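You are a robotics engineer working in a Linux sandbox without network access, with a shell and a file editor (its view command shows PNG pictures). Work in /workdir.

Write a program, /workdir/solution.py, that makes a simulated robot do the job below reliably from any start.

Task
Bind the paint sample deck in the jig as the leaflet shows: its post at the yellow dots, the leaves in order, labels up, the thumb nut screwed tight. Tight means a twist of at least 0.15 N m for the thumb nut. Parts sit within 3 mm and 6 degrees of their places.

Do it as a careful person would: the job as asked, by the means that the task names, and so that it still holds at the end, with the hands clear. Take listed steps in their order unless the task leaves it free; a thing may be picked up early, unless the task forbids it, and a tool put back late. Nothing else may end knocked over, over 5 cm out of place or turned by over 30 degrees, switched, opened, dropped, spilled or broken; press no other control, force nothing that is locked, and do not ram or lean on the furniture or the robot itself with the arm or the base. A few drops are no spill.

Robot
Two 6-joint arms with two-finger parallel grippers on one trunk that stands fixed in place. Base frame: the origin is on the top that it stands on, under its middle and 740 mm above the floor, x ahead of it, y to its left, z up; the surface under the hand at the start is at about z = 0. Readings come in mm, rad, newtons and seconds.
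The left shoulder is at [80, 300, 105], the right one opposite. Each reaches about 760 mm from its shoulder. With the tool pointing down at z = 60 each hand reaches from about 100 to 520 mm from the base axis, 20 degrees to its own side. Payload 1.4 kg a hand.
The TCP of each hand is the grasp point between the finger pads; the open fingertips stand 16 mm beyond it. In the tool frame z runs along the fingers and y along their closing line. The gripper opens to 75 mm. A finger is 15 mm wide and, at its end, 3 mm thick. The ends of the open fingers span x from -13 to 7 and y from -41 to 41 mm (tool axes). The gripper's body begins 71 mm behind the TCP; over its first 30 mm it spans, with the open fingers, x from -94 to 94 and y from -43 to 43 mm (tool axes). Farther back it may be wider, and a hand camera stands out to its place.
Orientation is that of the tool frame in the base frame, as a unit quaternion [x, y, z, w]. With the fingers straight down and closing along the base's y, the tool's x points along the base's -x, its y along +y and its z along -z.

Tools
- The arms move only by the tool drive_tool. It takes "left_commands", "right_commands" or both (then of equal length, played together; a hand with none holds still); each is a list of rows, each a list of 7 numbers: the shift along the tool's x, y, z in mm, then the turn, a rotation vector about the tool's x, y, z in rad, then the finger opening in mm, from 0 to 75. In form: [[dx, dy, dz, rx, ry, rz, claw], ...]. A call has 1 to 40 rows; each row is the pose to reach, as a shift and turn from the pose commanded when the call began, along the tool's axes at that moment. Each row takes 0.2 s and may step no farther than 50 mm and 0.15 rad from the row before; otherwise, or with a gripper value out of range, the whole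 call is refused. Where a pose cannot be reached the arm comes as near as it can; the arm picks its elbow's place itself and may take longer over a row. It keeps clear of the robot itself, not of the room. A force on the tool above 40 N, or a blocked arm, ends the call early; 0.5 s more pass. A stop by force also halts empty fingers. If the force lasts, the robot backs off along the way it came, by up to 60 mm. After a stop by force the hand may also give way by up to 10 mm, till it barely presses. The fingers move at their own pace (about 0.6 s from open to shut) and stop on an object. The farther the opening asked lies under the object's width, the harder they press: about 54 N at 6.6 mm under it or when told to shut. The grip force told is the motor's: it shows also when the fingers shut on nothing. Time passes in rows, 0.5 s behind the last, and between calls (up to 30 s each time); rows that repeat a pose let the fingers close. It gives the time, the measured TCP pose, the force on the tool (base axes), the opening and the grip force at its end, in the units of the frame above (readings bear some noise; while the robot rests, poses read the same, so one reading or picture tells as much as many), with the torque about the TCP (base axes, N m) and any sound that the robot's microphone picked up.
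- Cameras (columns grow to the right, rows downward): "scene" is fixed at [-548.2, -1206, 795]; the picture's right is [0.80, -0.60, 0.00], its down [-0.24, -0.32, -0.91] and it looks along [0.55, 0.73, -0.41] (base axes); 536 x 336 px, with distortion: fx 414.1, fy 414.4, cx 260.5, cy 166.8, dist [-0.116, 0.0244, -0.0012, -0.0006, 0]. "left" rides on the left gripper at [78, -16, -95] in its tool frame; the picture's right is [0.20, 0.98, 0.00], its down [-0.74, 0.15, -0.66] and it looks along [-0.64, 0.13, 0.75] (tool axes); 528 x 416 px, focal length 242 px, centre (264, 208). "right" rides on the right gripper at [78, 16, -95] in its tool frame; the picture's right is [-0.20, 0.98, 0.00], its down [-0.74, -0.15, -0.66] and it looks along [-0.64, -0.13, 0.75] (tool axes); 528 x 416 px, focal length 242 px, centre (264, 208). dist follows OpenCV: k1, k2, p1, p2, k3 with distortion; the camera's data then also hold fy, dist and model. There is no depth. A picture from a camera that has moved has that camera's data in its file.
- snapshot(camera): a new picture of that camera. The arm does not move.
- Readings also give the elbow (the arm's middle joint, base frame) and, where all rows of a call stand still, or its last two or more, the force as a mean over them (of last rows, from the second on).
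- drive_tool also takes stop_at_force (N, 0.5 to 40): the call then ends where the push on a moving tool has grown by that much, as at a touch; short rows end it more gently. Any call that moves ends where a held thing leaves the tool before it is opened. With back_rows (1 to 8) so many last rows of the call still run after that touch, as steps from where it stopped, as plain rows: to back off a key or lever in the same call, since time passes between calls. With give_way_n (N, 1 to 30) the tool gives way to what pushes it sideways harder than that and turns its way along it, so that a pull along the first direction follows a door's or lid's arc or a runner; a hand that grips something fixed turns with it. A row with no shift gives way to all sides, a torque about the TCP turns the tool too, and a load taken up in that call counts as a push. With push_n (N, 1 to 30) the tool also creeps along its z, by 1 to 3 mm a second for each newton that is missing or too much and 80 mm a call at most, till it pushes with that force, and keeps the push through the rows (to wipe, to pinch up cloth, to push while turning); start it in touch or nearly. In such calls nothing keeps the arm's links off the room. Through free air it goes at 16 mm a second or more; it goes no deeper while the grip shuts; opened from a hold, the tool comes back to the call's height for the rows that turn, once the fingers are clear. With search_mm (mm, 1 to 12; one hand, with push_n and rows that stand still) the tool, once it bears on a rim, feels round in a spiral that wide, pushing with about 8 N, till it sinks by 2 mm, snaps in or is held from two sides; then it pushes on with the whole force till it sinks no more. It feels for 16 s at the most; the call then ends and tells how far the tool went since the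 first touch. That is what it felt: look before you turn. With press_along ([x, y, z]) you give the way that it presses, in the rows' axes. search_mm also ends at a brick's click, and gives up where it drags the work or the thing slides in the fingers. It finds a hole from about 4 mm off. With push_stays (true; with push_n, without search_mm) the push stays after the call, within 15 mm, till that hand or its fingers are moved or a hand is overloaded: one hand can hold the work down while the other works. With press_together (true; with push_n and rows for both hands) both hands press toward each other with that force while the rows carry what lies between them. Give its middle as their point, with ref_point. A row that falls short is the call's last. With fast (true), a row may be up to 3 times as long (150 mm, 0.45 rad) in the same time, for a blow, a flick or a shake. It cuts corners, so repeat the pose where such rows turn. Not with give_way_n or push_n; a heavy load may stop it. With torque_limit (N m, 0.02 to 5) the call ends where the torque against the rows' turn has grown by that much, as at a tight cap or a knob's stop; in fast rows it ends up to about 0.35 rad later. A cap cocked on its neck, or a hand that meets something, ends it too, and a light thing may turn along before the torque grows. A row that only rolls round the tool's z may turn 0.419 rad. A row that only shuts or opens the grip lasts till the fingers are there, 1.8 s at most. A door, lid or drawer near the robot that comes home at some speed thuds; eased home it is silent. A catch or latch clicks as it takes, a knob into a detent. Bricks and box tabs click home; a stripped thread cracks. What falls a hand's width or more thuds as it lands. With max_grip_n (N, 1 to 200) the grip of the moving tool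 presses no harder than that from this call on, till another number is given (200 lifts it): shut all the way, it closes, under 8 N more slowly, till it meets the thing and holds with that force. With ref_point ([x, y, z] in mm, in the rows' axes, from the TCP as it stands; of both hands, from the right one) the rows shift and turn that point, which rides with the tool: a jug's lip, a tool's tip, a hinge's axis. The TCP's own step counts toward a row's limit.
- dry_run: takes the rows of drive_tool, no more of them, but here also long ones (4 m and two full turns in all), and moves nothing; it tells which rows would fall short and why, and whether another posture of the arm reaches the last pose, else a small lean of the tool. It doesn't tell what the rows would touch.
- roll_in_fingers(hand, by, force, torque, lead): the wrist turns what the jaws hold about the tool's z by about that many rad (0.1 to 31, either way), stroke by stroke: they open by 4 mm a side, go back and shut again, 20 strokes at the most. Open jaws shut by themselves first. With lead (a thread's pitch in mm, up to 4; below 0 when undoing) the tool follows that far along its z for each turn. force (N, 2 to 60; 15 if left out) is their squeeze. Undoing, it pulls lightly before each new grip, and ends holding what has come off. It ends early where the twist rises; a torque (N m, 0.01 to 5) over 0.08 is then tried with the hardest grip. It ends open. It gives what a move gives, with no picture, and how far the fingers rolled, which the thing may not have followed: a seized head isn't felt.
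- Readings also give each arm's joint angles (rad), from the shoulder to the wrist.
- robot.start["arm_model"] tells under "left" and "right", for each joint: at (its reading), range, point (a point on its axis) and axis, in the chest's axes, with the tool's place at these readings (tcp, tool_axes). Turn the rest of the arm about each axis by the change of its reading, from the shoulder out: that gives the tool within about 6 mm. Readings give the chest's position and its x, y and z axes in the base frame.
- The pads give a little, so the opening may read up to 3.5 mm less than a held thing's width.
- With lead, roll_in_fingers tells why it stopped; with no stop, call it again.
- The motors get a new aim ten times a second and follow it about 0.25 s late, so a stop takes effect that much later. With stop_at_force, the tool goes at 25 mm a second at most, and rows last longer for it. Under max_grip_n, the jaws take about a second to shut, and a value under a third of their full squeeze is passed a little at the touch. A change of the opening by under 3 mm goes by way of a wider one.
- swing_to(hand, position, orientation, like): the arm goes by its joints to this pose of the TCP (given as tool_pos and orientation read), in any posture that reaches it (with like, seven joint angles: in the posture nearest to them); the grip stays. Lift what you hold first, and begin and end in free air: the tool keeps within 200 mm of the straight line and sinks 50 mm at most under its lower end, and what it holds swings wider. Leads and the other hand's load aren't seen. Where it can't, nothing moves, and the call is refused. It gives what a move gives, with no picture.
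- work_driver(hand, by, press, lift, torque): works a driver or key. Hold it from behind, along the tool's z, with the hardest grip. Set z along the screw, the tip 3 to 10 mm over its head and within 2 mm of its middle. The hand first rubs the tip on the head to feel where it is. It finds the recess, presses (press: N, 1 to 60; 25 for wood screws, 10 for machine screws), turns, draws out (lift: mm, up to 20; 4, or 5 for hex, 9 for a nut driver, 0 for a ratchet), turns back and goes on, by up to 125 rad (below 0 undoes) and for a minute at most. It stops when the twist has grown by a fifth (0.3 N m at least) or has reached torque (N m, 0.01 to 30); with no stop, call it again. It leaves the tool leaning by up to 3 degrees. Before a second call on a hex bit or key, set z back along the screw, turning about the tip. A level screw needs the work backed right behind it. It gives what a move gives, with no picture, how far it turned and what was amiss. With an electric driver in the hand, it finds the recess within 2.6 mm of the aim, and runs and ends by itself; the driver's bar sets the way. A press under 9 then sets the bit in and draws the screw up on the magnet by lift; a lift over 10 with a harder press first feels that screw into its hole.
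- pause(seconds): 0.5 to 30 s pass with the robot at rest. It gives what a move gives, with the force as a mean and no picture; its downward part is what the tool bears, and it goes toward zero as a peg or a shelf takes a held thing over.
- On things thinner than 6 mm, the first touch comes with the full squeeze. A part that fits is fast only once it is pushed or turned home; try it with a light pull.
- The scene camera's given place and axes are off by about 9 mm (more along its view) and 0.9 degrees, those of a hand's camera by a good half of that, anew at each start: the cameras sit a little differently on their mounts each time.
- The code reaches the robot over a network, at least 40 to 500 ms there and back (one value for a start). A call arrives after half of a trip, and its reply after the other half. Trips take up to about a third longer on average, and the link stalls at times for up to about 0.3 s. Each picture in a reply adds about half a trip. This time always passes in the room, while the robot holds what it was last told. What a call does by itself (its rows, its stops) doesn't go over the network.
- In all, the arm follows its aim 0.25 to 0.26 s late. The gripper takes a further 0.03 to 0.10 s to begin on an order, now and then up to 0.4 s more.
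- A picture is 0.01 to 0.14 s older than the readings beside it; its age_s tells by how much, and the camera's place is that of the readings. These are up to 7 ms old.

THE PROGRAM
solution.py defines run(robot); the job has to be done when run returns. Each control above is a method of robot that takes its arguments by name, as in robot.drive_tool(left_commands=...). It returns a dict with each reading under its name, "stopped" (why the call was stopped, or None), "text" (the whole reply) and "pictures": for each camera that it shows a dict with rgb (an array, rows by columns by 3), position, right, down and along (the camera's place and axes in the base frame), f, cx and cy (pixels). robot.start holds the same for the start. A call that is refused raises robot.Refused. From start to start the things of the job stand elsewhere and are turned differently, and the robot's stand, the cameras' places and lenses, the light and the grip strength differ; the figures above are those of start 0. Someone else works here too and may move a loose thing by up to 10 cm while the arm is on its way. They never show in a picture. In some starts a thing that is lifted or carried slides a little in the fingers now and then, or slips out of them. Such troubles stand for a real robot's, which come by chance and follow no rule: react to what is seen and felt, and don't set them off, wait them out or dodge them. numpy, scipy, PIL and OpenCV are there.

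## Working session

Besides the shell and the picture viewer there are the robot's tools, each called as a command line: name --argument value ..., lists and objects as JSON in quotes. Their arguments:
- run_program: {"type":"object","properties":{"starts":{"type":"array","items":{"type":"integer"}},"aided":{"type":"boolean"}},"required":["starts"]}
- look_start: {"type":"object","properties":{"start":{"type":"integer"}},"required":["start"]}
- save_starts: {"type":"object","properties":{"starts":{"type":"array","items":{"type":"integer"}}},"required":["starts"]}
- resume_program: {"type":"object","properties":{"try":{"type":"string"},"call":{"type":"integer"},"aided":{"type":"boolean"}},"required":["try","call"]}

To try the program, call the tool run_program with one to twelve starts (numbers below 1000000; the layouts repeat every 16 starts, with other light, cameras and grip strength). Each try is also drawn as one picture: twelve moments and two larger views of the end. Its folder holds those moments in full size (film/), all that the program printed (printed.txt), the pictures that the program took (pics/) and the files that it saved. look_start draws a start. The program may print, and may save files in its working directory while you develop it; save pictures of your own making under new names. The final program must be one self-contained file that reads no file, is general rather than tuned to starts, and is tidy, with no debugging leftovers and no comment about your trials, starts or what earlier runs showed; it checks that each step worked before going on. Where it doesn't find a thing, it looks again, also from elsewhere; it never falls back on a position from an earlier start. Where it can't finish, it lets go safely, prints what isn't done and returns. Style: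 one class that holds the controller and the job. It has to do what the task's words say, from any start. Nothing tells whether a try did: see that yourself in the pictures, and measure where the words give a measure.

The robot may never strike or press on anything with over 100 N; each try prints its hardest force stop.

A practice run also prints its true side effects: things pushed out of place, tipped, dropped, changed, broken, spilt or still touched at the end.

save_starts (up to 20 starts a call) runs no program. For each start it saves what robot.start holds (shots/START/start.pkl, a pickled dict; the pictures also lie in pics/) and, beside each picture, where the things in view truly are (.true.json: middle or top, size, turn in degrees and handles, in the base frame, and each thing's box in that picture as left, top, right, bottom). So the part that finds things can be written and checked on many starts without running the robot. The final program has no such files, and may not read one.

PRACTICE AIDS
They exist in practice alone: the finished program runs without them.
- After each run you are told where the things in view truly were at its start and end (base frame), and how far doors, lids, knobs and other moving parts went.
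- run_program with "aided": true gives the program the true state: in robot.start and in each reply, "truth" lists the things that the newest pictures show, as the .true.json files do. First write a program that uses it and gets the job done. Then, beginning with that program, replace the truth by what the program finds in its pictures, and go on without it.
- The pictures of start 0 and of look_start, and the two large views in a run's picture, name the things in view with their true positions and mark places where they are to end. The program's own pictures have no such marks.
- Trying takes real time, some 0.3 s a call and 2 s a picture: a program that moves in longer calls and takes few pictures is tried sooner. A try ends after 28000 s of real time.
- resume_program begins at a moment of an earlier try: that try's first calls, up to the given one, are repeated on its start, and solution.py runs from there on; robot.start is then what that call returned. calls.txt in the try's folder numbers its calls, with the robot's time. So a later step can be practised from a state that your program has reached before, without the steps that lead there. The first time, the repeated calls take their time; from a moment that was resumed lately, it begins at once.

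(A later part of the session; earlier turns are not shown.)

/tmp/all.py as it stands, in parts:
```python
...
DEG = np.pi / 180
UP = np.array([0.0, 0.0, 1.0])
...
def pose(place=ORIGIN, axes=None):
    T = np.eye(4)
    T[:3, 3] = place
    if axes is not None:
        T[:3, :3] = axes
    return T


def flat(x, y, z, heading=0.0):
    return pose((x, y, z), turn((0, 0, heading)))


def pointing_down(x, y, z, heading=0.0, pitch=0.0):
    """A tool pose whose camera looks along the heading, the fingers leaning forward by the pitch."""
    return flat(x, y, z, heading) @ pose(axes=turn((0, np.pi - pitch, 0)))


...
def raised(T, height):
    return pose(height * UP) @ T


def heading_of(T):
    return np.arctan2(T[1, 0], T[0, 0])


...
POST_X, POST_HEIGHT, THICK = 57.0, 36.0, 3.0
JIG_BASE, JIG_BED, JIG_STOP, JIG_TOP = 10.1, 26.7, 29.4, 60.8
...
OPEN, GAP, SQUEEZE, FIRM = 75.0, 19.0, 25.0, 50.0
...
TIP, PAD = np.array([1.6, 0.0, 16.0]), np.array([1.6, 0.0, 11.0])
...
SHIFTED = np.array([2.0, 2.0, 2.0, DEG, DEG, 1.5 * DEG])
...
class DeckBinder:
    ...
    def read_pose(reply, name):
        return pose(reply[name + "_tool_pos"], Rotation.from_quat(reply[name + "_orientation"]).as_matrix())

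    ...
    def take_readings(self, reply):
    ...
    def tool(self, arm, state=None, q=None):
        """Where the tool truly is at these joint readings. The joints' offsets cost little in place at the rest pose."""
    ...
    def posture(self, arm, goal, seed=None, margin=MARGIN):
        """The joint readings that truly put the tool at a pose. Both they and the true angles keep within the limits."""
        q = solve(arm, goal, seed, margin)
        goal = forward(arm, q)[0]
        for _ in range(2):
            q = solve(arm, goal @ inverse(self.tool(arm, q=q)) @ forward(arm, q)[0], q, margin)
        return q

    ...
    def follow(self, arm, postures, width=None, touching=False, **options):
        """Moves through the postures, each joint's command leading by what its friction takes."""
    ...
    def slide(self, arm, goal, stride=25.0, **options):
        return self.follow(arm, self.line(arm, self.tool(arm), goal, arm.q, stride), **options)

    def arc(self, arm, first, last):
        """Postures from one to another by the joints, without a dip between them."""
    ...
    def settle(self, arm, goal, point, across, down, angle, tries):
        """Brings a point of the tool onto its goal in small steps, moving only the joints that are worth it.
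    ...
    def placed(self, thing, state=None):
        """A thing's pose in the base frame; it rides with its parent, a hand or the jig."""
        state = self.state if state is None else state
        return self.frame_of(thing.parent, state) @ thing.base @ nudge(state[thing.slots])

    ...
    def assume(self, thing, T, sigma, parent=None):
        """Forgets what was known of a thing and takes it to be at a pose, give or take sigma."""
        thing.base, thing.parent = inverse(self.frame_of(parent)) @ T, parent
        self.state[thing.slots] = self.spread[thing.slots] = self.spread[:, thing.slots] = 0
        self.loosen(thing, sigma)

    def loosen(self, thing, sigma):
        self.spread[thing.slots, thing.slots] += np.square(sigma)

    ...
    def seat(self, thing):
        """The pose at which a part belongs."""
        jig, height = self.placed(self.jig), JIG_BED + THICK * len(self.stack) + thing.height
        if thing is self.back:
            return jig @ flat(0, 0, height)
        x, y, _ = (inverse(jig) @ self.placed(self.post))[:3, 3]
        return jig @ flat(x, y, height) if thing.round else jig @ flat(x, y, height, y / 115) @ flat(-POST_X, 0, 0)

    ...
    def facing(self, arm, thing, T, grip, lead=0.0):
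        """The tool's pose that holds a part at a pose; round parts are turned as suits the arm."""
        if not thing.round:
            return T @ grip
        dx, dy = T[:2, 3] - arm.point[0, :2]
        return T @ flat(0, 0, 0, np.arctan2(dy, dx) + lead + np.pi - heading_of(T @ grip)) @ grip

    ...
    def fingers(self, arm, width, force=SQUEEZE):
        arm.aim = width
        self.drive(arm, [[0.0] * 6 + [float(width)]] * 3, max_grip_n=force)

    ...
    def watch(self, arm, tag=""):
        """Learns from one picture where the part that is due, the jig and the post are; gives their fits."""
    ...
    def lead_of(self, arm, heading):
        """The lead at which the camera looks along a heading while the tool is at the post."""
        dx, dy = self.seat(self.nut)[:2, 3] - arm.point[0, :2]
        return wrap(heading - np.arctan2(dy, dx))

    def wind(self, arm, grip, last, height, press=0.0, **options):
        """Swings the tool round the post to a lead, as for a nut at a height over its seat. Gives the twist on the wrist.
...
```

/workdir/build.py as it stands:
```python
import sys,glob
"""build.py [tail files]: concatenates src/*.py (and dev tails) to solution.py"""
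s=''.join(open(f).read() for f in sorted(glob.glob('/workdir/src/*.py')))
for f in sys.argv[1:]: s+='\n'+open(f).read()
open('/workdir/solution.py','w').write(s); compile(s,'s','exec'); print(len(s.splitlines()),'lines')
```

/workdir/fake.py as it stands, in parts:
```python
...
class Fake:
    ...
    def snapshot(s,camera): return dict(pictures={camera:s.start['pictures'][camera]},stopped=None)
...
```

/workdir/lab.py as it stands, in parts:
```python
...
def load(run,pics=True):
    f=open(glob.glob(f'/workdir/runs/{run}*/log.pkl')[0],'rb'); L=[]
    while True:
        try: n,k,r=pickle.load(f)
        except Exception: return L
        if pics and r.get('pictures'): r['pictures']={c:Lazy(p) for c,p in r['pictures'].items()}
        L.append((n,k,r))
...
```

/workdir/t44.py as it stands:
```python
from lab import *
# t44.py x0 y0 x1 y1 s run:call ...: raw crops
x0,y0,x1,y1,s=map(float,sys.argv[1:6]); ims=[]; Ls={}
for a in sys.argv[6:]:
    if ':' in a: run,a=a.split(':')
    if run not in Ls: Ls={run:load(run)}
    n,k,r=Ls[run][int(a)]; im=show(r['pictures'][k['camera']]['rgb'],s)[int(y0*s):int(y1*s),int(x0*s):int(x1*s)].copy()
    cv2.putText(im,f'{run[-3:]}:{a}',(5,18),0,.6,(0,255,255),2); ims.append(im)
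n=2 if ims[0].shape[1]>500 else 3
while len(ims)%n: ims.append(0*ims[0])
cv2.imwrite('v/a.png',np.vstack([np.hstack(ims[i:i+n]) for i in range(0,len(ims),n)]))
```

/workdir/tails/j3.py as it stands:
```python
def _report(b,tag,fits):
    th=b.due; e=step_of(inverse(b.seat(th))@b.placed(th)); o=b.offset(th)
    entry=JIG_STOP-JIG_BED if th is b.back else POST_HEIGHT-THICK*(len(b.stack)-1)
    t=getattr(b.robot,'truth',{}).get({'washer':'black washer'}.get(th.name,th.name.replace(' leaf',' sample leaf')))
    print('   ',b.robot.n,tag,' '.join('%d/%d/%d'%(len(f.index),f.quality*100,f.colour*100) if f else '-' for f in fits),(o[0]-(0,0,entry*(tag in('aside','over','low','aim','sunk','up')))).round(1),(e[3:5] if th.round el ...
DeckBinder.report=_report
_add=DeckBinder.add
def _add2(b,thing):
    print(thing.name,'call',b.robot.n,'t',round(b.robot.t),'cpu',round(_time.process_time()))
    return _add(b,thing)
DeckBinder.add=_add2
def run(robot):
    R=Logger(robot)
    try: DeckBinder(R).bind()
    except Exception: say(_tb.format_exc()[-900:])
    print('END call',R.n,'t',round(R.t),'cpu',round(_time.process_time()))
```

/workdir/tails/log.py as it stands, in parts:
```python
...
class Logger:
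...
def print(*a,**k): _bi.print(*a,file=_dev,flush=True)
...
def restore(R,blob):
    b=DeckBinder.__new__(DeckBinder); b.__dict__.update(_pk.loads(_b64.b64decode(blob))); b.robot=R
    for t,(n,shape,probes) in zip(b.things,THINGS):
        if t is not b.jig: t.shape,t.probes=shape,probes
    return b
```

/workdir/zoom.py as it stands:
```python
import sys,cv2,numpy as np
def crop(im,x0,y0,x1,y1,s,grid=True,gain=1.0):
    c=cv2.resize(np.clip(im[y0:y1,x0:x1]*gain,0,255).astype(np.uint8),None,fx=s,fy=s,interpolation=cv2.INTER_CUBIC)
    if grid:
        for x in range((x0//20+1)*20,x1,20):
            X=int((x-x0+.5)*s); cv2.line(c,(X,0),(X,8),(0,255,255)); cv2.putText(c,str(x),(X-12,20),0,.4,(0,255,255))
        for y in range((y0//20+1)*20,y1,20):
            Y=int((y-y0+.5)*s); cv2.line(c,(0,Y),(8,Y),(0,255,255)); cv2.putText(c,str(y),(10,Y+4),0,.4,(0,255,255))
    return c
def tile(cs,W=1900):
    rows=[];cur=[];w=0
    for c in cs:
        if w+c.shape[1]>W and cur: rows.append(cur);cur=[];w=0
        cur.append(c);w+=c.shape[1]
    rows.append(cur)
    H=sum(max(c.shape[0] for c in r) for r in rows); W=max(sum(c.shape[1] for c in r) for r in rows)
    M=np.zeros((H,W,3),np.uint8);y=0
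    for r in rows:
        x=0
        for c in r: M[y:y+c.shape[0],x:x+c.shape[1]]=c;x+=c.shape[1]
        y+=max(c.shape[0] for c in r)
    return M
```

```bash
cd /workdir && cat > tails/m0.py <<'E'
def _state(R):
    d={k[:4]:t for k,t in R.truth.items() if 't-shirt' not in k}
    f=lambda x:'%d %d %d y%d t%d'%(*d[x]['centre'],d[x]['yaw'],d[x]['tilt']) if x in d else '-'
    return ' | '.join([f('back'),''.join(str(int(d[x]['yaw']+95)) if -95<=d[x]['yaw']<=-86 else '?' for x in ('back','purp','blue','teal','gree','yell','oran','red ','fron')),f('blac'),f('thum')])
class X:
    def __init__(s,robot):
        s.R=R=Logger(robot); s.b=b=restore(R,BLOB); b.front=b.parts[-3]; b.readings=robot.start; s.arm=b.arms[0]; b.report=lambda *a:None
        s.grip=pointing_down(0,0,-10,0,0)@pose(-TIP*UP)
    def log(s,tag): print('%-14s'%tag,s.R.n,'t%.1f'%s.R.t,'h%d'%(heading_of(s.b.tool(s.arm))/DEG%360-180),'w%.1f'%s.arm.width,_state(s.R))
    def wait(s,t=4): s.b.take_readings(s.R.pause(seconds=t)); s.R.snapshot(camera='left'); s.log('wait')
    def yaw(s): return s.R.truth['thumb nut']['yaw']
    def at(s,lead,aim=None):
        b,arm=s.b,s.arm
        if abs(b.lead_of(arm,heading_of(b.tool(arm))-np.pi)-lead*DEG)>3*DEG: b.wind(arm,s.grip,lead*DEG,0.3)
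        b.loosen(b.nut,0.5*SHIFTED); b.watch(arm)
        if aim is not None: b.assume(b.post,b.placed(b.jig)@flat(POST_X+aim[0],aim[1],JIG_BED+THICK+POST_HEIGHT),(.01,.01,.01,0,0,0),b.jig)
        b.settle(arm,b.facing(arm,b.nut,raised(b.seat(b.nut),0.3),s.grip,lead*DEG),TIP*UP,1.2,2.0,2*DEG,3)
    def turn(s,lead,by,press=6,aim=None,force=FIRM,**k):
        b,arm=s.b,s.arm; s.at(lead,aim); b.fingers(arm,0,force)
        m=b.wind(arm,s.grip,(lead-by)*DEG,0.3,press,**k); s.log('turn %d M%.2f'%(by,-m)); b.fingers(arm,41)
E
cat > tails/m2.py <<'E'
def run(robot):
    x=X(robot)
    x.turn(110,50); x.wait()
    x.turn(110,135,torque_limit=0.3); x.wait(); x.wait()
    x.turn(110,10); x.wait()
    x.turn(-20,-125,8); x.wait()
    for i in range(14):
        x.turn(60,12); x.wait(3)
E
python3 build.py tails/log.py tails/j3.py tails/blob.py tails/m0.py tails/m2.py
```

```text
1610 lines
```

resume_program --try "032_start378" --call 420 --aided true

```text
start 378: the program ran to its end; ended at 811 s after 158 calls; force stops 0; side effects: none; picture: runs/036_start378/film.png
truly, at the start (base frame, mm): binding jig middle [330.0, 50.0, 31.0], turned -90.0 degrees; back cover middle [453.0, -213.0, 38.0], turned 180.0 degrees; purple sample leaf middle [339.0, 311.0, 20.0], turned -96.0 degrees; blue sample leaf middle [385.0, -213.0, 20.0], turned 180.0 degrees; teal sample leaf middle [353.0, 446.0, 20.0], turned -96.0 degrees; green sample leaf middle [325.0, 175.0, 20.0], turned -96.0 degrees; yellow sample leaf middle [521.0, -213.0, 20.0], turned 180.0 degrees; orange sample leaf middle [346.0, 378.0, 20.0], turned -96.0 degrees; red sample leaf middle [332.0, 243.0, 20.0], turned -96.0 degrees; front cover middle [317.0, -213.0, 20.0], turned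 180.0 degrees; thumb nut middle [220.0, -308.0, 8.0], turned -68.0 degrees; leaf board middle [339.0, 311.0, 9.0], turned -96.0 degrees; cover board middle [385.0, -213.0, 12.0], turned 180.0 degrees; blue printed t-shirt middle [415.0, -437.0, 37.0], its own corners (two of the hem, then the upper outer ends) [[335.0, -445.0, 6.0], [408.0, -429.0, 5.0], [461.0, -537.0, 5.0], [359.0, -367.0, 5.0]], the middle of its top edge [507.0, -461.0, 6.0], 20% lying open; shirt tub middle [420.0, -450.0, 45.0], turned -90.0 degrees; sample deck leaflet middle [570.0, 129.0, 133.0], turned -94.0 degrees
truly, at the end (base frame, mm): binding jig middle [330.0, 50.0, 31.0], turned -90.0 degrees; back cover middle [330.0, 50.0, 45.0], turned -91.0 degrees; purple sample leaf middle [330.0, 50.0, 31.0], turned -91.0 degrees; blue sample leaf middle [330.0, 50.0, 34.0], turned -91.0 degrees; teal sample leaf middle [330.0, 49.0, 37.0], turned -91.0 degrees; green sample leaf middle [330.0, 49.0, 40.0], turned -91.0 degrees; yellow sample leaf middle [330.0, 49.0, 43.0], turned -91.0 degrees; orange sample leaf middle [330.0, 49.0, 46.0], turned -91.0 degrees; red sample leaf middle [330.0, 50.0, 49.0], turned -90.0 degrees; front cover middle [330.0, 50.0, 52.0], turned -90.0 degrees; black washer middle [387.0, 49.0, 55.0], turned 153.0 degrees; thumb nut middle [387.0, 49.0, 63.0], turned -100.0 degrees; sample deck leaflet middle [570.0, 129.0, 133.0], turned -94.0 degrees; cover board middle [384.0, -213.0, 12.0], turned 180.0 degrees; blue printed t-shirt middle [415.0, -437.0, 37.0], its own corners (two of the hem, then the upper outer ends) [[335.0, -445.0, 6.0], [408.0, -429.0, 5.0], [461.0, -537.0, 5.0], [359.0, -367.0, 5.0]], the middle of its top edge [507.0, -461.0,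 6.0], 20% lying open; shirt tub middle [420.0, -450.0, 45.0], turned -90.0 degrees
```

```bash
cd /workdir && cat runs/036*/dev.txt | cut -c1-140
```

```text
turn 50 M0.09  4 t604.2 h23 w23.4 330 51 46 y-90 t1 | 555555555 | 386 51 55 y155 t1 | 387 51 63 y-46 t1
wait           7 t610.1 h23 w41.2 329 51 45 y-90 t0 | 555555555 | 386 50 55 y155 t0 | 386 50 63 y-46 t0
turn 135 M0.09 12 t621.6 h-60 w23.2 330 51 46 y-91 t2 | 455444466 | 387 50 56 y154 t2 | 387 51 64 y-172 t2
wait           15 t627.5 h-61 w41.2 330 52 47 y-90 t5 | 555555577 | 386 52 57 y154 t4 | 387 53 64 y-152 t5
wait           17 t632.1 h-61 w41.2 330 52 47 y-90 t5 | 555555577 | 386 52 57 y154 t5 | 387 53 64 y-147 t5
turn 10 M0.13  22 t640.0 h63 w23.4 330 51 49 y-90 t6 | 555555577 | 387 51 57 y153 t6 | 388 53 65 y-141 t6
wait           25 t646.4 h63 w41.2 330 52 48 y-90 t6 | 555555577 | 387 51 57 y153 t6 | 388 53 65 y-141 t6
turn -125 M-0.10 30 t656.8 h67 w24.5 329 51 46 y-90 t3 | 555555566 | 386 51 56 y155 t3 | 386 52 64 y-12 t3
wait           33 t662.7 h67 w41.4 329 50 45 y-91 t0 | 444444455 | 386 49 55 y154 t0 | 386 49 63 y-12 t0
turn 12 M0.09  37 t667.3 h10 w24.3 330 51 46 y-90 t0 | 555555566 | 386 50 55 y154 t0 | 387 50 63 y-24 t0
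wait           40 t673.0 h11 w41.4 330 50 45 y-90 t0 | 555555566 | 386 50 55 y154 t0 | 387 50 63 y-24 t0
turn 12 M0.12  46 t678.6 h11 w24.7 330 51 46 y-90 t0 | 555555566 | 387 50 55 y154 t0 | 387 51 63 y-34 t0
wait           49 t683.5 h11 w40.7 330 51 45 y-90 t0 | 555555566 | 387 50 55 y154 t0 | 387 51 63 y-35 t0
turn 12 M0.09  54 t688.3 h11 w24.1 330 51 46 y-90 t0 | 555555566 | 387 50 55 y154 t0 | 387 51 63 y-46 t0
wait           57 t693.2 h11 w41.2 330 51 45 y-90 t0 | 555555566 | 387 50 55 y154 t0 | 387 51 63 y-46 t0
turn 12 M0.15  63 t698.8 h11 w23.2 331 51 46 y-90 t0 | 555555566 | 387 50 55 y154 t0 | 388 51 63 y-57 t0
wait           66 t703.7 h11 w41.2 331 51 45 y-90 t0 | 555555566 | 387 50 55 y154 t0 | 388 51 63 y-57 t0
turn 12 M0.17  72 t709.3 h12 w24.3 331 51 46 y-90 t0 | 555555566 | 387 50 55 y154 t0 | 388 51 63 y-67 t0
wait           75 t714.2 h11 w41.4 331 51 45 y-90 t0 | 555555566 | 387 50 55 y154 t0 | 388 51 63 y-67 t0
turn 12 M0.29  80 t718.8 h12 w24.7 330 50 46 y-91 t0 | 455445455 | 387 49 55 y153 t0 | 388 50 63 y-77 t0
wait           83 t723.7 h11 w40.7 330 50 45 y-90 t0 | 555445555 | 387 49 55 y154 t0 | 387 50 63 y-77 t0
turn 12 M0.34  89 t729.3 h12 w24.3 330 50 46 y-91 t0 | 444444455 | 387 49 55 y153 t0 | 387 50 63 y-87 t0
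wait           92 t734.5 h11 w41.4 330 50 45 y-91 t0 | 444444455 | 387 49 55 y153 t0 | 387 49 63 y-87 t0
turn 12 M0.35  99 t741.0 h12 w23.4 330 50 46 y-91 t0 | 444444455 | 387 49 55 y153 t0 | 387 49 63 y-96 t0
wait           102 t745.9 h11 w41.4 330 50 45 y-91 t0 | 444444455 | 387 49 55 y153 t0 | 387 49 63 y-96 t0
turn 12 M0.43  109 t752.7 h13 w23.2 330 50 45 y-91 t0 | 444444455 | 387 49 55 y153 t0 | 387 49 63 y-99 t0
wait           112 t757.6 h11 w41.0 330 50 45 y-91 t0 | 444444455 | 387 49 55 y153 t0 | 387 49 63 y-99 t0
turn 12 M0.40  118 t763.2 h13 w23.2 330 50 45 y-91 t0 | 444444455 | 387 49 55 y153 t0 | 387 49 63 y-99 t0
wait           121 t768.1 h11 w41.0 330 50 45 y-91 t0 | 444444455 | 387 49 55 y153 t0 | 387 49 63 y-99 t0
turn 12 M0.30  128 t774.7 h13 w23.2 330 50 45 y-91 t0 | 444444455 | 387 49 55 y153 t0 | 387 49 63 y-100 t0
wait           131 t779.6 h11 w41.0 330 50 45 y-91 t0 | 444444455 | 387 49 55 y153 t0 | 387 49 63 y-100 t0
turn 12 M0.39  137 t785.4 h13 w23.2 330 50 45 y-91 t0 | 444444455 | 387 49 55 y153 t0 | 387 49 63 y-100 t0
wait           140 t790.3 h11 w41.0 330 50 45 y-91 t0 | 444444455 | 387 49 55 y153 t0 | 387 49 63 y-100 t0
turn 12 M0.26  147 t796.9 h12 w23.2 330 50 46 y-91 t0 | 444444455 | 387 49 55 y153 t0 | 388 49 63 y-100 t0
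wait           150 t801.8 h11 w41.0 330 50 45 y-91 t0 | 444444455 | 387 49 55 y153 t0 | 387 49 63 y-100 t0
turn 12 M0.31  155 t806.4 h12 w23.2 330 50 45 y-91 t0 | 444444455 | 387 49 55 y153 t0 | 387 49 63 y-100 t0
wait           158 t811.3 h11 w41.0 330 50 45 y-91 t0 | 444444455 | 387 49 55 y153 t0 | 387 49 63 y-100 t0
```

```bash
cd /workdir && cat > tails/m2.py <<'E'
def run(robot):
    x=X(robot); b,arm=x.b,x.arm; x.log=lambda t:None
    def nut(): return (x.yaw()+300)%360-300
    for lead,by,regrip,press in [(60,12,1,6),(60,25,1,6),(60,45,1,6),(60,90,1,6),(110,15,1,6),(0,15,1,6),(-50,15,1,6),(100,12,0,6),(60,25,1,6),(60,45,1,6),(60,90,1,0),(60,90,1,12),(0,90,1,6),(110,25,1,6),(0,25,1,6)]:
        s=''; at=lead
        for i in range(14):
            if regrip or i==0: x.at(lead); b.fingers(arm,0,FIRM); at=lead
            at-=by
            m=-b.wind(arm,x.grip,at*DEG,0.3,press,**({'torque_limit':0.25} if by>20 else {})); st=b.readings['stopped']
            s+=' %d:%.2f'%(nut(),m)
            if regrip: b.fingers(arm,41)
            if m>0.27 or nut()<-100: break
        b.fingers(arm,41); x.wait(3)
        print((lead,by,regrip,press),s[-70:],'||',_state(x.R))
        back=-15-nut(); x.turn(50-back/2,-back-3,8)
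        if abs(x.R.truth['back cover']['centre'][2]-45.5)>1 or nut()<-40: print('    undone',_state(x.R))
E
python3 build.py tails/log.py tails/j3.py tails/blob.py tails/m0.py tails/m2.py
```

```text
1618 lines
```

resume_program --try "032_start378" --call 420 --aided true

```text
start 378: the program ran to its end; ended at 1446 s after 719 calls; force stops 0; side effects: none; picture: runs/037_start378/film.png
truly, at the start (base frame, mm): binding jig middle [330.0, 50.0, 31.0], turned -90.0 degrees; back cover middle [453.0, -213.0, 38.0], turned 180.0 degrees; purple sample leaf middle [339.0, 311.0, 20.0], turned -96.0 degrees; blue sample leaf middle [385.0, -213.0, 20.0], turned 180.0 degrees; teal sample leaf middle [353.0, 446.0, 20.0], turned -96.0 degrees; green sample leaf middle [325.0, 175.0, 20.0], turned -96.0 degrees; yellow sample leaf middle [521.0, -213.0, 20.0], turned 180.0 degrees; orange sample leaf middle [346.0, 378.0, 20.0], turned -96.0 degrees; red sample leaf middle [332.0, 243.0, 20.0], turned -96.0 degrees; front cover middle [317.0, -213.0, 20.0], turned 180.0 degrees; thumb nut middle [220.0, -308.0, 8.0], turned -68.0 degrees; leaf board middle [339.0, 311.0, 9.0], turned -96.0 degrees; cover board middle [385.0, -213.0, 12.0], turned 180.0 degrees; blue printed t-shirt middle [415.0, -437.0, 37.0], its own corners (two of the hem, then the upper outer ends) [[335.0, -445.0, 6.0], [408.0, -429.0, 5.0], [461.0, -537.0, 5.0], [359.0, -367.0, 5.0]], the middle of its top edge [507.0, -461.0, 6.0], 20% lying open; shirt tub middle [420.0, -450.0, 45.0], turned -90.0 degrees; sample deck leaflet middle [570.0, 129.0, 133.0], turned -94.0 degrees
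truly, at the end (base frame, mm): binding jig middle [330.0, 50.0, 31.0], turned -90.0 degrees; back cover middle [330.0, 50.0, 45.0], turned -90.0 degrees; purple sample leaf middle [330.0, 50.0, 31.0], turned -90.0 degrees; blue sample leaf middle [329.0, 50.0, 34.0], turned -90.0 degrees; teal sample leaf middle [330.0, 50.0, 37.0], turned -90.0 degrees; green sample leaf middle [330.0, 50.0, 40.0], turned -90.0 degrees; yellow sample leaf middle [329.0, 50.0, 43.0], turned -90.0 degrees; orange sample leaf middle [330.0, 50.0, 46.0], turned -91.0 degrees; red sample leaf middle [329.0, 50.0, 49.0], turned -90.0 degrees; front cover middle [330.0, 50.0, 52.0], turned -90.0 degrees; black washer middle [387.0, 49.0, 55.0], turned 155.0 degrees; thumb nut middle [387.0, 50.0, 63.0], turned -13.0 degrees; sample deck leaflet middle [570.0, 129.0, 133.0], turned -94.0 degrees; cover board middle [384.0, -213.0, 12.0], turned 180.0 degrees; blue printed t-shirt middle [415.0, -437.0, 37.0], its own corners (two of the hem, then the upper outer ends) [[335.0, -445.0, 6.0], [408.0, -429.0, 5.0], [461.0, -537.0, 5.0], [359.0, -367.0, 5.0]], the middle of its top edge [507.0, -461.0, 6.0], 20% lying open; shirt tub middle [420.0, -450.0, 45.0], turned -90.0 degrees
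```

```bash
cd /workdir && grep -v STOP runs/037*/dev.txt | cut -c1-190
```

```text
(60, 12, 1, 6) 4:0.07 -45:0.10 -56:0.04 -67:0.12 -78:0.14 -88:0.08 -99:0.16 -104:0.16 || 331 51 47 y-90 t3 | 555455466 | 387 50 56 y154 t3 | 388 51 64 y-104 t3
(60, 25, 1, 6)  -34:0.11 -58:0.09 -82:0.07 -106:0.19 || 331 51 46 y-90 t2 | 555555466 | 388 50 56 y154 t2 | 388 51 64 y-105 t2
(60, 45, 1, 6)  -54:0.12 -86:-0.07 -94:-0.30 -96:-0.26 -102:-0.12 || 330 51 46 y-90 t2 | 555555466 | 387 50 56 y153 t2 | 387 51 64 y-101 t2
(60, 90, 1, 6)  -100:0.11 -102:-0.14 || 330 50 46 y-90 t1 | 555444466 | 387 49 56 y154 t1 | 387 50 63 y-102 t1
(110, 15, 1, 6)  -25:0.08 -40:0.09 -55:0.11 -68:0.07 -82:0.13 -96:0.17 -102:0.18 || 330 50 46 y-91 t1 | 455444466 | 387 49 55 y155 t1 | 387 50 63 y-102 t1
(0, 15, 1, 6)  -28:0.10 -42:0.07 -55:0.11 -70:0.11 -83:0.09 -97:0.15 -110:0.15 || 331 51 46 y-90 t1 | 555555566 | 388 50 55 y155 t1 | 388 51 63 y-109 t1
(-50, 15, 1, 6)  -27:0.13 -36:0.12 -50:0.07 -63:0.09 -77:0.12 -90:0.14 -103:0.15 || 330 51 46 y-90 t1 | 555555576 | 387 49 55 y156 t0 | 387 51 63 y-103 t1
(100, 12, 0, 6)  -19:0.11 -30:0.12 -42:0.11 -53:0.10 -65:0.16 -76:0.24 -87:0.35 || 330 50 45 y-91 t0 | 444444455 | 387 49 55 y156 t0 | 387 49 63 y-87 t0
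(60, 25, 1, 6) -66:0.17 -88:-0.04 -93:-0.35 -96:-0.16 -98:-0.34 -100:-0.22 -101:-0.06 || 330 50 45 y-90 t0 | 555444455 | 388 49 55 y156 t0 | 387 49 63 y-101 t0
(60, 45, 1, 6)  -55:0.11 -88:0.30 || 330 50 45 y-91 t0 | 444444455 | 387 49 55 y156 t0 | 387 49 63 y-88 t0
(60, 90, 1, 0)  -96:-0.11 -100:-0.27 -103:-0.26 || 330 50 45 y-90 t0 | 555555565 | 388 49 55 y156 t0 | 387 50 63 y-103 t0
(60, 90, 1, 12)  -89:0.30 || 330 50 45 y-91 t0 | 444444455 | 387 49 55 y155 t0 | 387 49 63 y-89 t0
(0, 90, 1, 6)  -91:-0.09 -95:-0.23 -100:-0.32 -106:-0.18 || 329 50 45 y-90 t0 | 555555565 | 387 50 55 y156 t0 | 386 50 63 y-106 t0
(110, 25, 1, 6)  -38:0.11 -62:0.12 -85:0.26 -96:-0.18 -99:-0.27 -104:-0.31 || 329 50 45 y-90 t0 | 555555565 | 386 49 55 y156 t0 | 386 50 63 y-104 t0
(0, 25, 1, 6)  -37:0.12 -60:0.17 -82:0.25 -92:-0.11 -97:-0.17 -102:-0.19 || 329 50 45 y-90 t0 | 555555566 | 387 50 55 y156 t0 | 386 51 63 y-102 t0
```

```bash
cd /workdir && cat >> tails/m0.py <<'E'
    def square(s,depth=13,x=0,drag=0,force=SQUEEZE):
        b=s.b; top=b.placed(b.jig)@flat(0,0,JIG_BED+THICK*9); arm=s.arm
        back=b.tool(arm)
        goal=top@pointing_down(x,0,-depth,0,0)@pose(-TIP)
        b.slide(arm,raised(back,30),8); b.follow(arm,b.arc(arm,arm.q,b.posture(arm,raised(goal,45))),width=46+GAP)
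        b.slide(arm,goal,4); b.settle(arm,goal,TIP,1.0,1.5,1.5*DEG,3)
        b.fingers(arm,0,force); w=arm.width
        if drag: b.slide(arm,pose(top[:3,0]*drag)@b.tool(arm),1,touching=True)
        b.fingers(arm,46+GAP); print('   squared %.1f'%w,_state(s.R)); b.slide(arm,raised(goal,45),8)
        g=b.facing(arm,b.nut,raised(b.seat(b.nut),0.3),s.grip,60*DEG)
        b.follow(arm,b.arc(arm,arm.q,b.posture(arm,raised(g,30))),width=41); b.slide(arm,g,4)
    def cycle(s,lo=-100,hi=-15,lead=60,by=45):
        b,arm=s.b,s.arm; t=''
        def nut(): return (s.yaw()+300)%360-300
        for i in range(14):
            s.at(lead); b.fingers(arm,0,FIRM)
            m=-b.wind(arm,s.grip,(lead-by)*DEG,0.3,6,torque_limit=0.25); st=b.readings['stopped']
            t+=' %d:%.2f%s'%(nut(),m,'S'*bool(st)); b.fingers(arm,41)
            if m>0.27 or st or nut()<lo: break
        s.wait(3); print(t[-50:],'||',_state(s.R))
        back=hi-nut(); s.turn(50-back/2,-back-3,8)
E
cat > tails/m2.py <<'E'
def run(robot):
    x=X(robot); x.log=lambda t:None
    x.cycle(-120,by=60)
    for i in range(8):
        x.square(); x.cycle(-120,by=60)
E
python3 build.py tails/log.py tails/j3.py tails/blob.py tails/m0.py tails/m2.py
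```

```text
1628 lines
```

resume_program --try "032_start378" --call 420 --aided true

```text
start 378: the program ran to its end; ended at 1152 s after 378 calls; force stops 0; side effects: none; picture: runs/038_start378/film.png
truly, at the start (base frame, mm): binding jig middle [330.0, 50.0, 31.0], turned -90.0 degrees; back cover middle [453.0, -213.0, 38.0], turned 180.0 degrees; purple sample leaf middle [339.0, 311.0, 20.0], turned -96.0 degrees; blue sample leaf middle [385.0, -213.0, 20.0], turned 180.0 degrees; teal sample leaf middle [353.0, 446.0, 20.0], turned -96.0 degrees; green sample leaf middle [325.0, 175.0, 20.0], turned -96.0 degrees; yellow sample leaf middle [521.0, -213.0, 20.0], turned 180.0 degrees; orange sample leaf middle [346.0, 378.0, 20.0], turned -96.0 degrees; red sample leaf middle [332.0, 243.0, 20.0], turned -96.0 degrees; front cover middle [317.0, -213.0, 20.0], turned 180.0 degrees; thumb nut middle [220.0, -308.0, 8.0], turned -68.0 degrees; leaf board middle [339.0, 311.0, 9.0], turned -96.0 degrees; cover board middle [385.0, -213.0, 12.0], turned 180.0 degrees; blue printed t-shirt middle [415.0, -437.0, 37.0], its own corners (two of the hem, then the upper outer ends) [[335.0, -445.0, 6.0], [408.0, -429.0, 5.0], [461.0, -537.0, 5.0], [359.0, -367.0, 5.0]], the middle of its top edge [507.0, -461.0, 6.0], 20% lying open; shirt tub middle [420.0, -450.0, 45.0], turned -90.0 degrees; sample deck leaflet middle [570.0, 129.0, 133.0], turned -94.0 degrees
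truly, at the end (base frame, mm): binding jig middle [330.0, 50.0, 31.0], turned -90.0 degrees; back cover middle [329.0, 50.0, 45.0], turned -90.0 degrees; purple sample leaf middle [329.0, 50.0, 31.0], turned -90.0 degrees; blue sample leaf middle [329.0, 50.0, 34.0], turned -90.0 degrees; teal sample leaf middle [330.0, 50.0, 37.0], turned -91.0 degrees; green sample leaf middle [329.0, 50.0, 40.0], turned -91.0 degrees; yellow sample leaf middle [329.0, 50.0, 43.0], turned -91.0 degrees; orange sample leaf middle [329.0, 50.0, 46.0], turned -91.0 degrees; red sample leaf middle [329.0, 50.0, 49.0], turned -89.0 degrees; front cover middle [329.0, 50.0, 52.0], turned -89.0 degrees; black washer middle [387.0, 49.0, 55.0], turned 158.0 degrees; thumb nut middle [386.0, 50.0, 63.0], turned -13.0 degrees; sample deck leaflet middle [570.0, 129.0, 133.0], turned -94.0 degrees; cover board middle [384.0, -213.0, 12.0], turned 180.0 degrees; blue printed t-shirt middle [415.0, -437.0, 37.0], its own corners (two of the hem, then the upper outer ends) [[335.0, -445.0, 6.0], [408.0, -429.0, 5.0], [461.0, -537.0, 5.0], [359.0, -367.0, 5.0]], the middle of its top edge [507.0, -461.0, 6.0], 20% lying open; shirt tub middle [420.0, -450.0, 45.0], turned -90.0 degrees
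```

```bash
cd /workdir && grep -v STOP runs/038*/dev.txt | cut -c1-190
```

```text
 -60:0.12 -118:0.13 -144:-0.08 || 330 51 46 y-90 t3 | 555555577 | 386 51 56 y154 t3 | 387 52 64 y-138 t3
   squared 45.8 329 50 45 y-90 t0 | 555444466 | 386 49 55 y154 t0 | 386 50 63 y-13 t0
 -72:0.11 -105:-0.16 -133:-0.25 || 331 51 48 y-90 t3 | 555555577 | 388 50 56 y154 t2 | 388 52 64 y-133 t2
   squared 45.8 330 50 45 y-90 t0 | 555444466 | 387 49 55 y155 t0 | 387 50 63 y-12 t0
1:0.15 -106:-0.10 -112:-0.14 -115:-0.15 -126:-0.12 || 331 51 46 y-90 t2 | 555555466 | 388 50 56 y155 t2 | 388 51 64 y-126 t2
   squared 45.8 330 50 45 y-91 t0 | 444444455 | 387 48 55 y156 t0 | 387 49 63 y-13 t0
 -71:0.14 -106:-0.12 -146:0.01 || 331 51 46 y-90 t1 | 555555566 | 388 50 55 y157 t1 | 388 51 63 y-143 t1
   squared 45.8 329 50 45 y-90 t0 | 555555466 | 387 49 55 y157 t0 | 386 50 63 y-14 t0
:-0.09 -112:-0.13 -116:-0.15 -119:-0.12 -125:-0.14 || 330 51 46 y-90 t2 | 555444466 | 388 49 56 y156 t2 | 387 51 64 y-125 t2
   squared 45.8 329 50 45 y-90 t0 | 555555565 | 387 49 55 y158 t0 | 386 50 63 y-12 t0
 -71:0.10 -130:0.16 || 331 51 46 y-90 t1 | 555555576 | 388 50 55 y157 t1 | 388 51 63 y-129 t1
   squared 45.8 330 50 45 y-91 t0 | 444444455 | 387 49 55 y158 t0 | 387 49 63 y-13 t0
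 -71:0.11 -129:0.21 || 331 51 47 y-90 t2 | 555555577 | 388 50 56 y158 t2 | 388 52 64 y-129 t2
   squared 46.0 329 50 45 y-90 t0 | 555444465 | 386 49 55 y158 t0 | 386 50 63 y-13 t0
 -72:0.14 -121:-0.13 -145:-0.08 || 331 51 49 y-90 t3 | 555555577 | 389 50 56 y157 t3 | 389 51 64 y-144 t3
   squared 46.0 330 50 47 y-91 t2 | 444444455 | 387 48 56 y157 t2 | 387 49 64 y-17 t2
 -75:0.11 -124:-0.11 || 330 51 46 y-90 t2 | 555555577 | 388 50 56 y158 t2 | 387 52 64 y-123 t2
```

```bash
cd /workdir && cat > tails/m2.py <<'E'
def run(robot):
    x=X(robot); x.log=lambda t:None
    x.cycle(-120,by=60)
    for k in [dict(x=-37)]*4+[dict(x=-37,depth=6,drag=d) for d in (3,-3,3,-3)]+[dict(x=-37)]*2:
        print(k); x.square(**k); x.cycle(-120,by=60)
E
python3 build.py tails/log.py tails/j3.py tails/blob.py tails/m0.py tails/m2.py
```

```text
1628 lines
```

resume_program --try "032_start378" --call 420 --aided true

```text
start 378: the program ran to its end; ended at 1535 s after 739 calls; force stops 0; side effects: none; picture: runs/039_start378/film.png
truly, at the start (base frame, mm): binding jig middle [330.0, 50.0, 31.0], turned -90.0 degrees; back cover middle [453.0, -213.0, 38.0], turned 180.0 degrees; purple sample leaf middle [339.0, 311.0, 20.0], turned -96.0 degrees; blue sample leaf middle [385.0, -213.0, 20.0], turned 180.0 degrees; teal sample leaf middle [353.0, 446.0, 20.0], turned -96.0 degrees; green sample leaf middle [325.0, 175.0, 20.0], turned -96.0 degrees; yellow sample leaf middle [521.0, -213.0, 20.0], turned 180.0 degrees; orange sample leaf middle [346.0, 378.0, 20.0], turned -96.0 degrees; red sample leaf middle [332.0, 243.0, 20.0], turned -96.0 degrees; front cover middle [317.0, -213.0, 20.0], turned 180.0 degrees; thumb nut middle [220.0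, -308.0, 8.0], turned -68.0 degrees; leaf board middle [339.0, 311.0, 9.0], turned -96.0 degrees; cover board middle [385.0, -213.0, 12.0], turned 180.0 degrees; blue printed t-shirt middle [415.0, -437.0, 37.0], its own corners (two of the hem, then the upper outer ends) [[335.0, -445.0, 6.0], [408.0, -429.0, 5.0], [461.0, -537.0, 5.0], [359.0, -367.0, 5.0]], the middle of its top edge [507.0, -461.0, 6.0], 20% lying open; shirt tub middle [420.0, -450.0, 45.0], turned -90.0 degrees; sample deck leaflet middle [570.0, 129.0, 133.0], turned -94.0 degrees
truly, at the end (base frame, mm): binding jig middle [330.0, 50.0, 31.0], turned -90.0 degrees; back cover middle [329.0, 51.0, 45.0], turned -90.0 degrees; purple sample leaf middle [329.0, 50.0, 31.0], turned -90.0 degrees; blue sample leaf middle [329.0, 50.0, 34.0], turned -90.0 degrees; teal sample leaf middle [330.0, 50.0, 37.0], turned -90.0 degrees; green sample leaf middle [329.0, 50.0, 40.0], turned -90.0 degrees; yellow sample leaf middle [329.0, 50.0, 43.0], turned -90.0 degrees; orange sample leaf middle [329.0, 50.0, 46.0], turned -90.0 degrees; red sample leaf middle [330.0, 50.0, 49.0], turned -89.0 degrees; front cover middle [330.0, 50.0, 52.0], turned -89.0 degrees; black washer middle [387.0, 50.0, 55.0], turned 156.0 degrees; thumb nut middle [386.0, 51.0, 63.0], turned -14.0 degrees; sample deck leaflet middle [570.0, 129.0, 133.0], turned -94.0 degrees; cover board middle [384.0, -213.0, 12.0], turned 180.0 degrees; blue printed t-shirt middle [415.0, -437.0, 37.0], its own corners (two of the hem, then the upper outer ends) [[335.0, -445.0, 6.0], [408.0, -429.0, 5.0], [461.0, -537.0, 5.0], [359.0, -367.0, 5.0]], the middle of its top edge [507.0, -461.0, 6.0], 20% lying open; shirt tub middle [420.0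, -450.0, 45.0], turned -90.0 degrees
```

```bash
cd /workdir && grep -v STOP runs/039*/dev.txt | cut -c1-190
```

```text
 -60:0.11 -118:0.15 -134:-0.06 || 331 51 48 y-90 t3 | 555555577 | 387 51 56 y154 t3 | 388 52 64 y-131 t3
{'x': -37}
   squared 46.0 329 50 45 y-90 t0 | 555555566 | 386 49 55 y154 t0 | 386 50 63 y-13 t0
2:0.09 -121:-0.02 -120:-0.10 -120:-0.11 -123:-0.13 || 331 51 46 y-90 t2 | 555555577 | 388 51 56 y155 t2 | 388 52 64 y-123 t2
{'x': -37}
   squared 45.8 330 50 45 y-90 t0 | 555555455 | 387 49 55 y155 t0 | 387 50 63 y-13 t0
 -71:0.13 -130:0.23 || 331 51 46 y-90 t2 | 555555577 | 388 51 56 y155 t2 | 388 52 64 y-127 t2
{'x': -37}
   squared 46.0 329 50 45 y-90 t0 | 555555566 | 386 50 55 y156 t0 | 386 50 63 y-12 t0
 -72:0.11 -121:-0.08 -127:-0.07 || 331 51 46 y-90 t2 | 555555577 | 388 50 56 y155 t2 | 388 52 64 y-126 t2
{'x': -37}
   squared 45.8 330 50 45 y-90 t0 | 555555566 | 387 49 55 y157 t0 | 387 50 63 y-12 t0
 -71:0.11 -129:0.14 || 331 51 46 y-90 t1 | 555555576 | 388 50 55 y156 t1 | 388 51 63 y-127 t1
{'x': -37, 'depth': 6, 'drag': 3}
   squared 45.8 330 50 45 y-90 t0 | 555544455 | 387 49 55 y156 t0 | 387 50 63 y-14 t0
 -73:0.07 -131:0.16 || 330 51 46 y-90 t1 | 555555576 | 387 51 56 y156 t1 | 387 51 63 y-127 t1
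{'x': -37, 'depth': 6, 'drag': -3}
   squared 45.4 329 50 45 y-90 t0 | 555555555 | 386 49 55 y156 t0 | 386 50 63 y-13 t0
:-0.34 -103:-0.16 -105:-0.20 -105:-0.14 -101:-0.43 || 329 50 45 y-90 t0 | 555555566 | 386 50 55 y156 t0 | 386 51 63 y-101 t0
{'x': -37, 'depth': 6, 'drag': 3}
   squared 45.4 330 50 45 y-90 t0 | 555555565 | 387 49 55 y156 t0 | 387 50 63 y-12 t0
:-0.18 -105:-0.11 -105:-0.18 -102:-0.34 -105:-0.25 || 329 50 45 y-90 t0 | 555555555 | 386 49 55 y156 t0 | 386 50 63 y-105 t0
{'x': -37, 'depth': 6, 'drag': -3}
   squared 45.6 329 50 45 y-90 t0 | 555555565 | 386 49 55 y156 t0 | 386 50 63 y-13 t0
:-0.12 -108:-0.32 -112:-0.26 -116:-0.37 -120:-0.43 || 330 50 45 y-90 t0 | 566555566 | 387 50 55 y156 t0 | 387 51 63 y-120 t0
{'x': -37}
   squared 45.8 329 50 45 y-90 t0 | 555555566 | 387 50 55 y156 t0 | 386 51 63 y-14 t0
 -73:0.09 -130:0.23 || 331 51 46 y-90 t2 | 555555577 | 388 51 56 y156 t2 | 388 52 64 y-125 t2
{'x': -37}
   squared 45.8 329 50 45 y-90 t0 | 555555566 | 386 50 55 y156 t0 | 386 50 63 y-12 t0
 -70:0.11 -102:-0.05 -135:-0.09 || 330 51 46 y-90 t1 | 555555576 | 388 50 55 y155 t1 | 387 51 63 y-134 t1
```

```bash
cd /workdir && timeout 100 python3 - <<'E'
from lab import *
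L=load('039_start378',False)
s=[(c,round(heading_of(DeckBinder.read_pose(L[c-1][2],'left'))/DEG%360-180)) for c,(n,k,r) in enumerate(L) if n=='snapshot' and 'left_tool_pos' in L[c-1][2]]
print(s[:24])
E
timeout 100 python3 t44.py 60 100 460 416 2 032_start378:421 430
```

```text
[(2, 22), (9, 21), (16, 21), (25, -6), (27, -46), (44, 22), (51, 21), (61, 21), (70, 21), (80, 21), (90, 20), (92, -42), (109, 22), (114, 21), (122, -38), (124, -44), (137, 22), (145, 21), (155, 21), (165, 17), (167, -43), (182, 22), (188, 21), (196, -38)]
```

View /workdir/v/a.png

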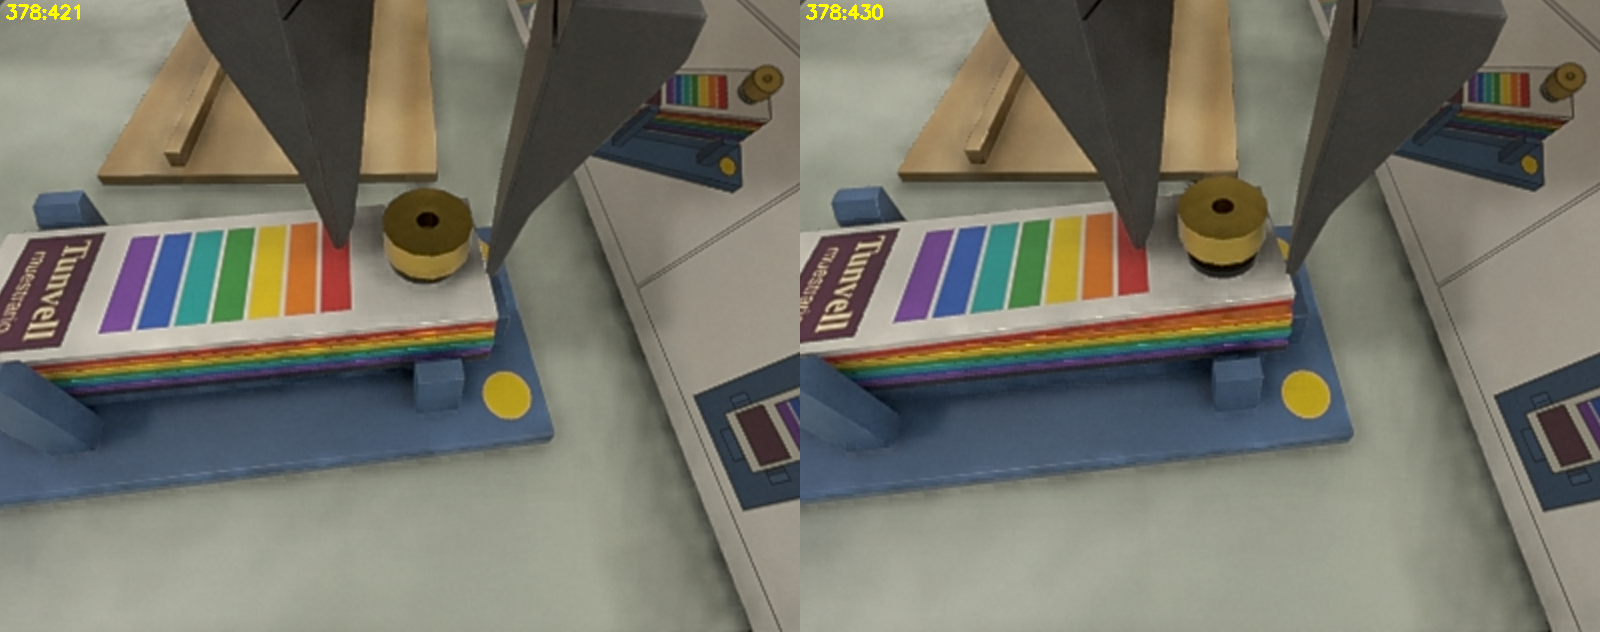

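```bash
cd /workdir && python3 - <<'E'
s=open('tails/m0.py').read()
s=s.replace("def square(s,depth=13,x=0,drag=0,force=SQUEEZE):","def square(s,depth=13,x=-37,drag=0,side=0,force=SQUEEZE):")
s=s.replace("if drag: b.slide(arm,pose(top[:3,0]*drag)@b.tool(arm),1,touching=True)","if drag or side: b.slide(arm,pose(top[:3,0]*drag+top[:3,1]*side)@b.tool(arm),1,touching=True)")
s=s.replace("print('   squared %.1f'%w,_state(s.R)); ","s.sq=_state(s.R).split('|')[1]+' '.join(str(int(s.R.truth[k]['centre'][0]-330)) for k in ('back cover','yellow sample leaf','orange sample leaf','red sample leaf','front cover')); ")
s+='''
    def test(s,tag,lo=-125,hi=-15):
        b,arm=s.b,s.arm
        def nut(): return (s.yaw()+300)%360-300
        s.at(70); b.fingers(arm,0,FIRM); m=-b.wind(arm,s.grip,(70-(nut()-lo))*DEG,0.3,6,torque_limit=0.3); a=nut(); b.fingers(arm,41)
        b.take_readings(s.R.pause(seconds=4)); s.R.snapshot(camera='left'); t=s.R.truth['back cover']['tilt']
        print(tag,getattr(s,'sq',''),'|| %d %.2f t%d'%(a,m,t),_state(s.R).split('|')[1],'BAD' if t>0 else 'good')
        back=hi-nut(); s.turn(b.lead_of(arm,heading_of(b.tool(arm))-np.pi)/DEG,-back-3,8); return t>0
'''
open('tails/m0.py','w').write(s)
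E
cat > tails/m2.py <<'E'
def run(robot):
    x=X(robot); x.log=lambda t:None
    bad=x.test('start')
    ms=[dict(depth=6,drag=-3),dict(depth=6),dict(depth=6,drag=3),dict(depth=6,side=2),dict(depth=6,side=-2),dict(depth=9,drag=-3),dict(depth=13,drag=-3),dict(depth=6,drag=-3),dict(depth=6,x=20,side=-2),dict(depth=6,x=20,side=2),dict(depth=6,drag=-3),dict(depth=13,drag=3),dict(depth=3,drag=-3),dict(depth=6,drag=-3)]
    for k in ms:
        for i in range(2):
            if not bad: x.square(); bad=x.test('   reset')
        x.square(**k); bad=x.test(k)
E
python3 build.py tails/log.py tails/j3.py tails/blob.py tails/m0.py tails/m2.py
```

```text
1639 lines
```

resume_program --try "032_start378" --call 420 --aided true

```text
start 378: the program ran to its end; ended at 1838 s after 747 calls; force stops 0; side effects: none; picture: runs/040_start378/film.png
truly, at the start (base frame, mm): binding jig middle [330.0, 50.0, 31.0], turned -90.0 degrees; back cover middle [453.0, -213.0, 38.0], turned 180.0 degrees; purple sample leaf middle [339.0, 311.0, 20.0], turned -96.0 degrees; blue sample leaf middle [385.0, -213.0, 20.0], turned 180.0 degrees; teal sample leaf middle [353.0, 446.0, 20.0], turned -96.0 degrees; green sample leaf middle [325.0, 175.0, 20.0], turned -96.0 degrees; yellow sample leaf middle [521.0, -213.0, 20.0], turned 180.0 degrees; orange sample leaf middle [346.0, 378.0, 20.0], turned -96.0 degrees; red sample leaf middle [332.0, 243.0, 20.0], turned -96.0 degrees; front cover middle [317.0, -213.0, 20.0], turned 180.0 degrees; thumb nut middle [220.0, -308.0, 8.0], turned -68.0 degrees; leaf board middle [339.0, 311.0, 9.0], turned -96.0 degrees; cover board middle [385.0, -213.0, 12.0], turned 180.0 degrees; blue printed t-shirt middle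 [415.0, -437.0, 37.0], its own corners (two of the hem, then the upper outer ends) [[335.0, -445.0, 6.0], [408.0, -429.0, 5.0], [461.0, -537.0, 5.0], [359.0, -367.0, 5.0]], the middle of its top edge [507.0, -461.0, 6.0], 20% lying open; shirt tub middle [420.0, -450.0, 45.0], turned -90.0 degrees; sample deck leaflet middle [570.0, 129.0, 133.0], turned -94.0 degrees
truly, at the end (base frame, mm): binding jig middle [330.0, 50.0, 31.0], turned -90.0 degrees; back cover middle [329.0, 50.0, 45.0], turned -90.0 degrees; purple sample leaf middle [329.0, 50.0, 31.0], turned -90.0 degrees; blue sample leaf middle [329.0, 50.0, 34.0], turned -90.0 degrees; teal sample leaf middle [329.0, 50.0, 37.0], turned -90.0 degrees; green sample leaf middle [329.0, 50.0, 40.0], turned -90.0 degrees; yellow sample leaf middle [329.0, 50.0, 43.0], turned -90.0 degrees; orange sample leaf middle [329.0, 50.0, 46.0], turned -89.0 degrees; red sample leaf middle [330.0, 50.0, 49.0], turned -89.0 degrees; front cover middle [330.0, 50.0, 52.0], turned -89.0 degrees; black washer middle [386.0, 50.0, 55.0], turned 149.0 degrees; thumb nut middle [386.0, 50.0, 63.0], turned -8.0 degrees; sample deck leaflet middle [570.0, 129.0, 133.0], turned -94.0 degrees; cover board middle [384.0, -213.0, 12.0], turned 180.0 degrees; blue printed t-shirt middle [415.0, -437.0, 37.0], its own corners (two of the hem, then the upper outer ends) [[335.0, -445.0, 6.0], [408.0, -429.0, 5.0], [461.0, -537.0, 5.0], [359.0, -367.0, 5.0]], the middle of its top edge [507.0, -461.0, 6.0], 20% lying open; shirt tub middle [420.0, -450.0, 45.0], turned -90.0 degrees
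```

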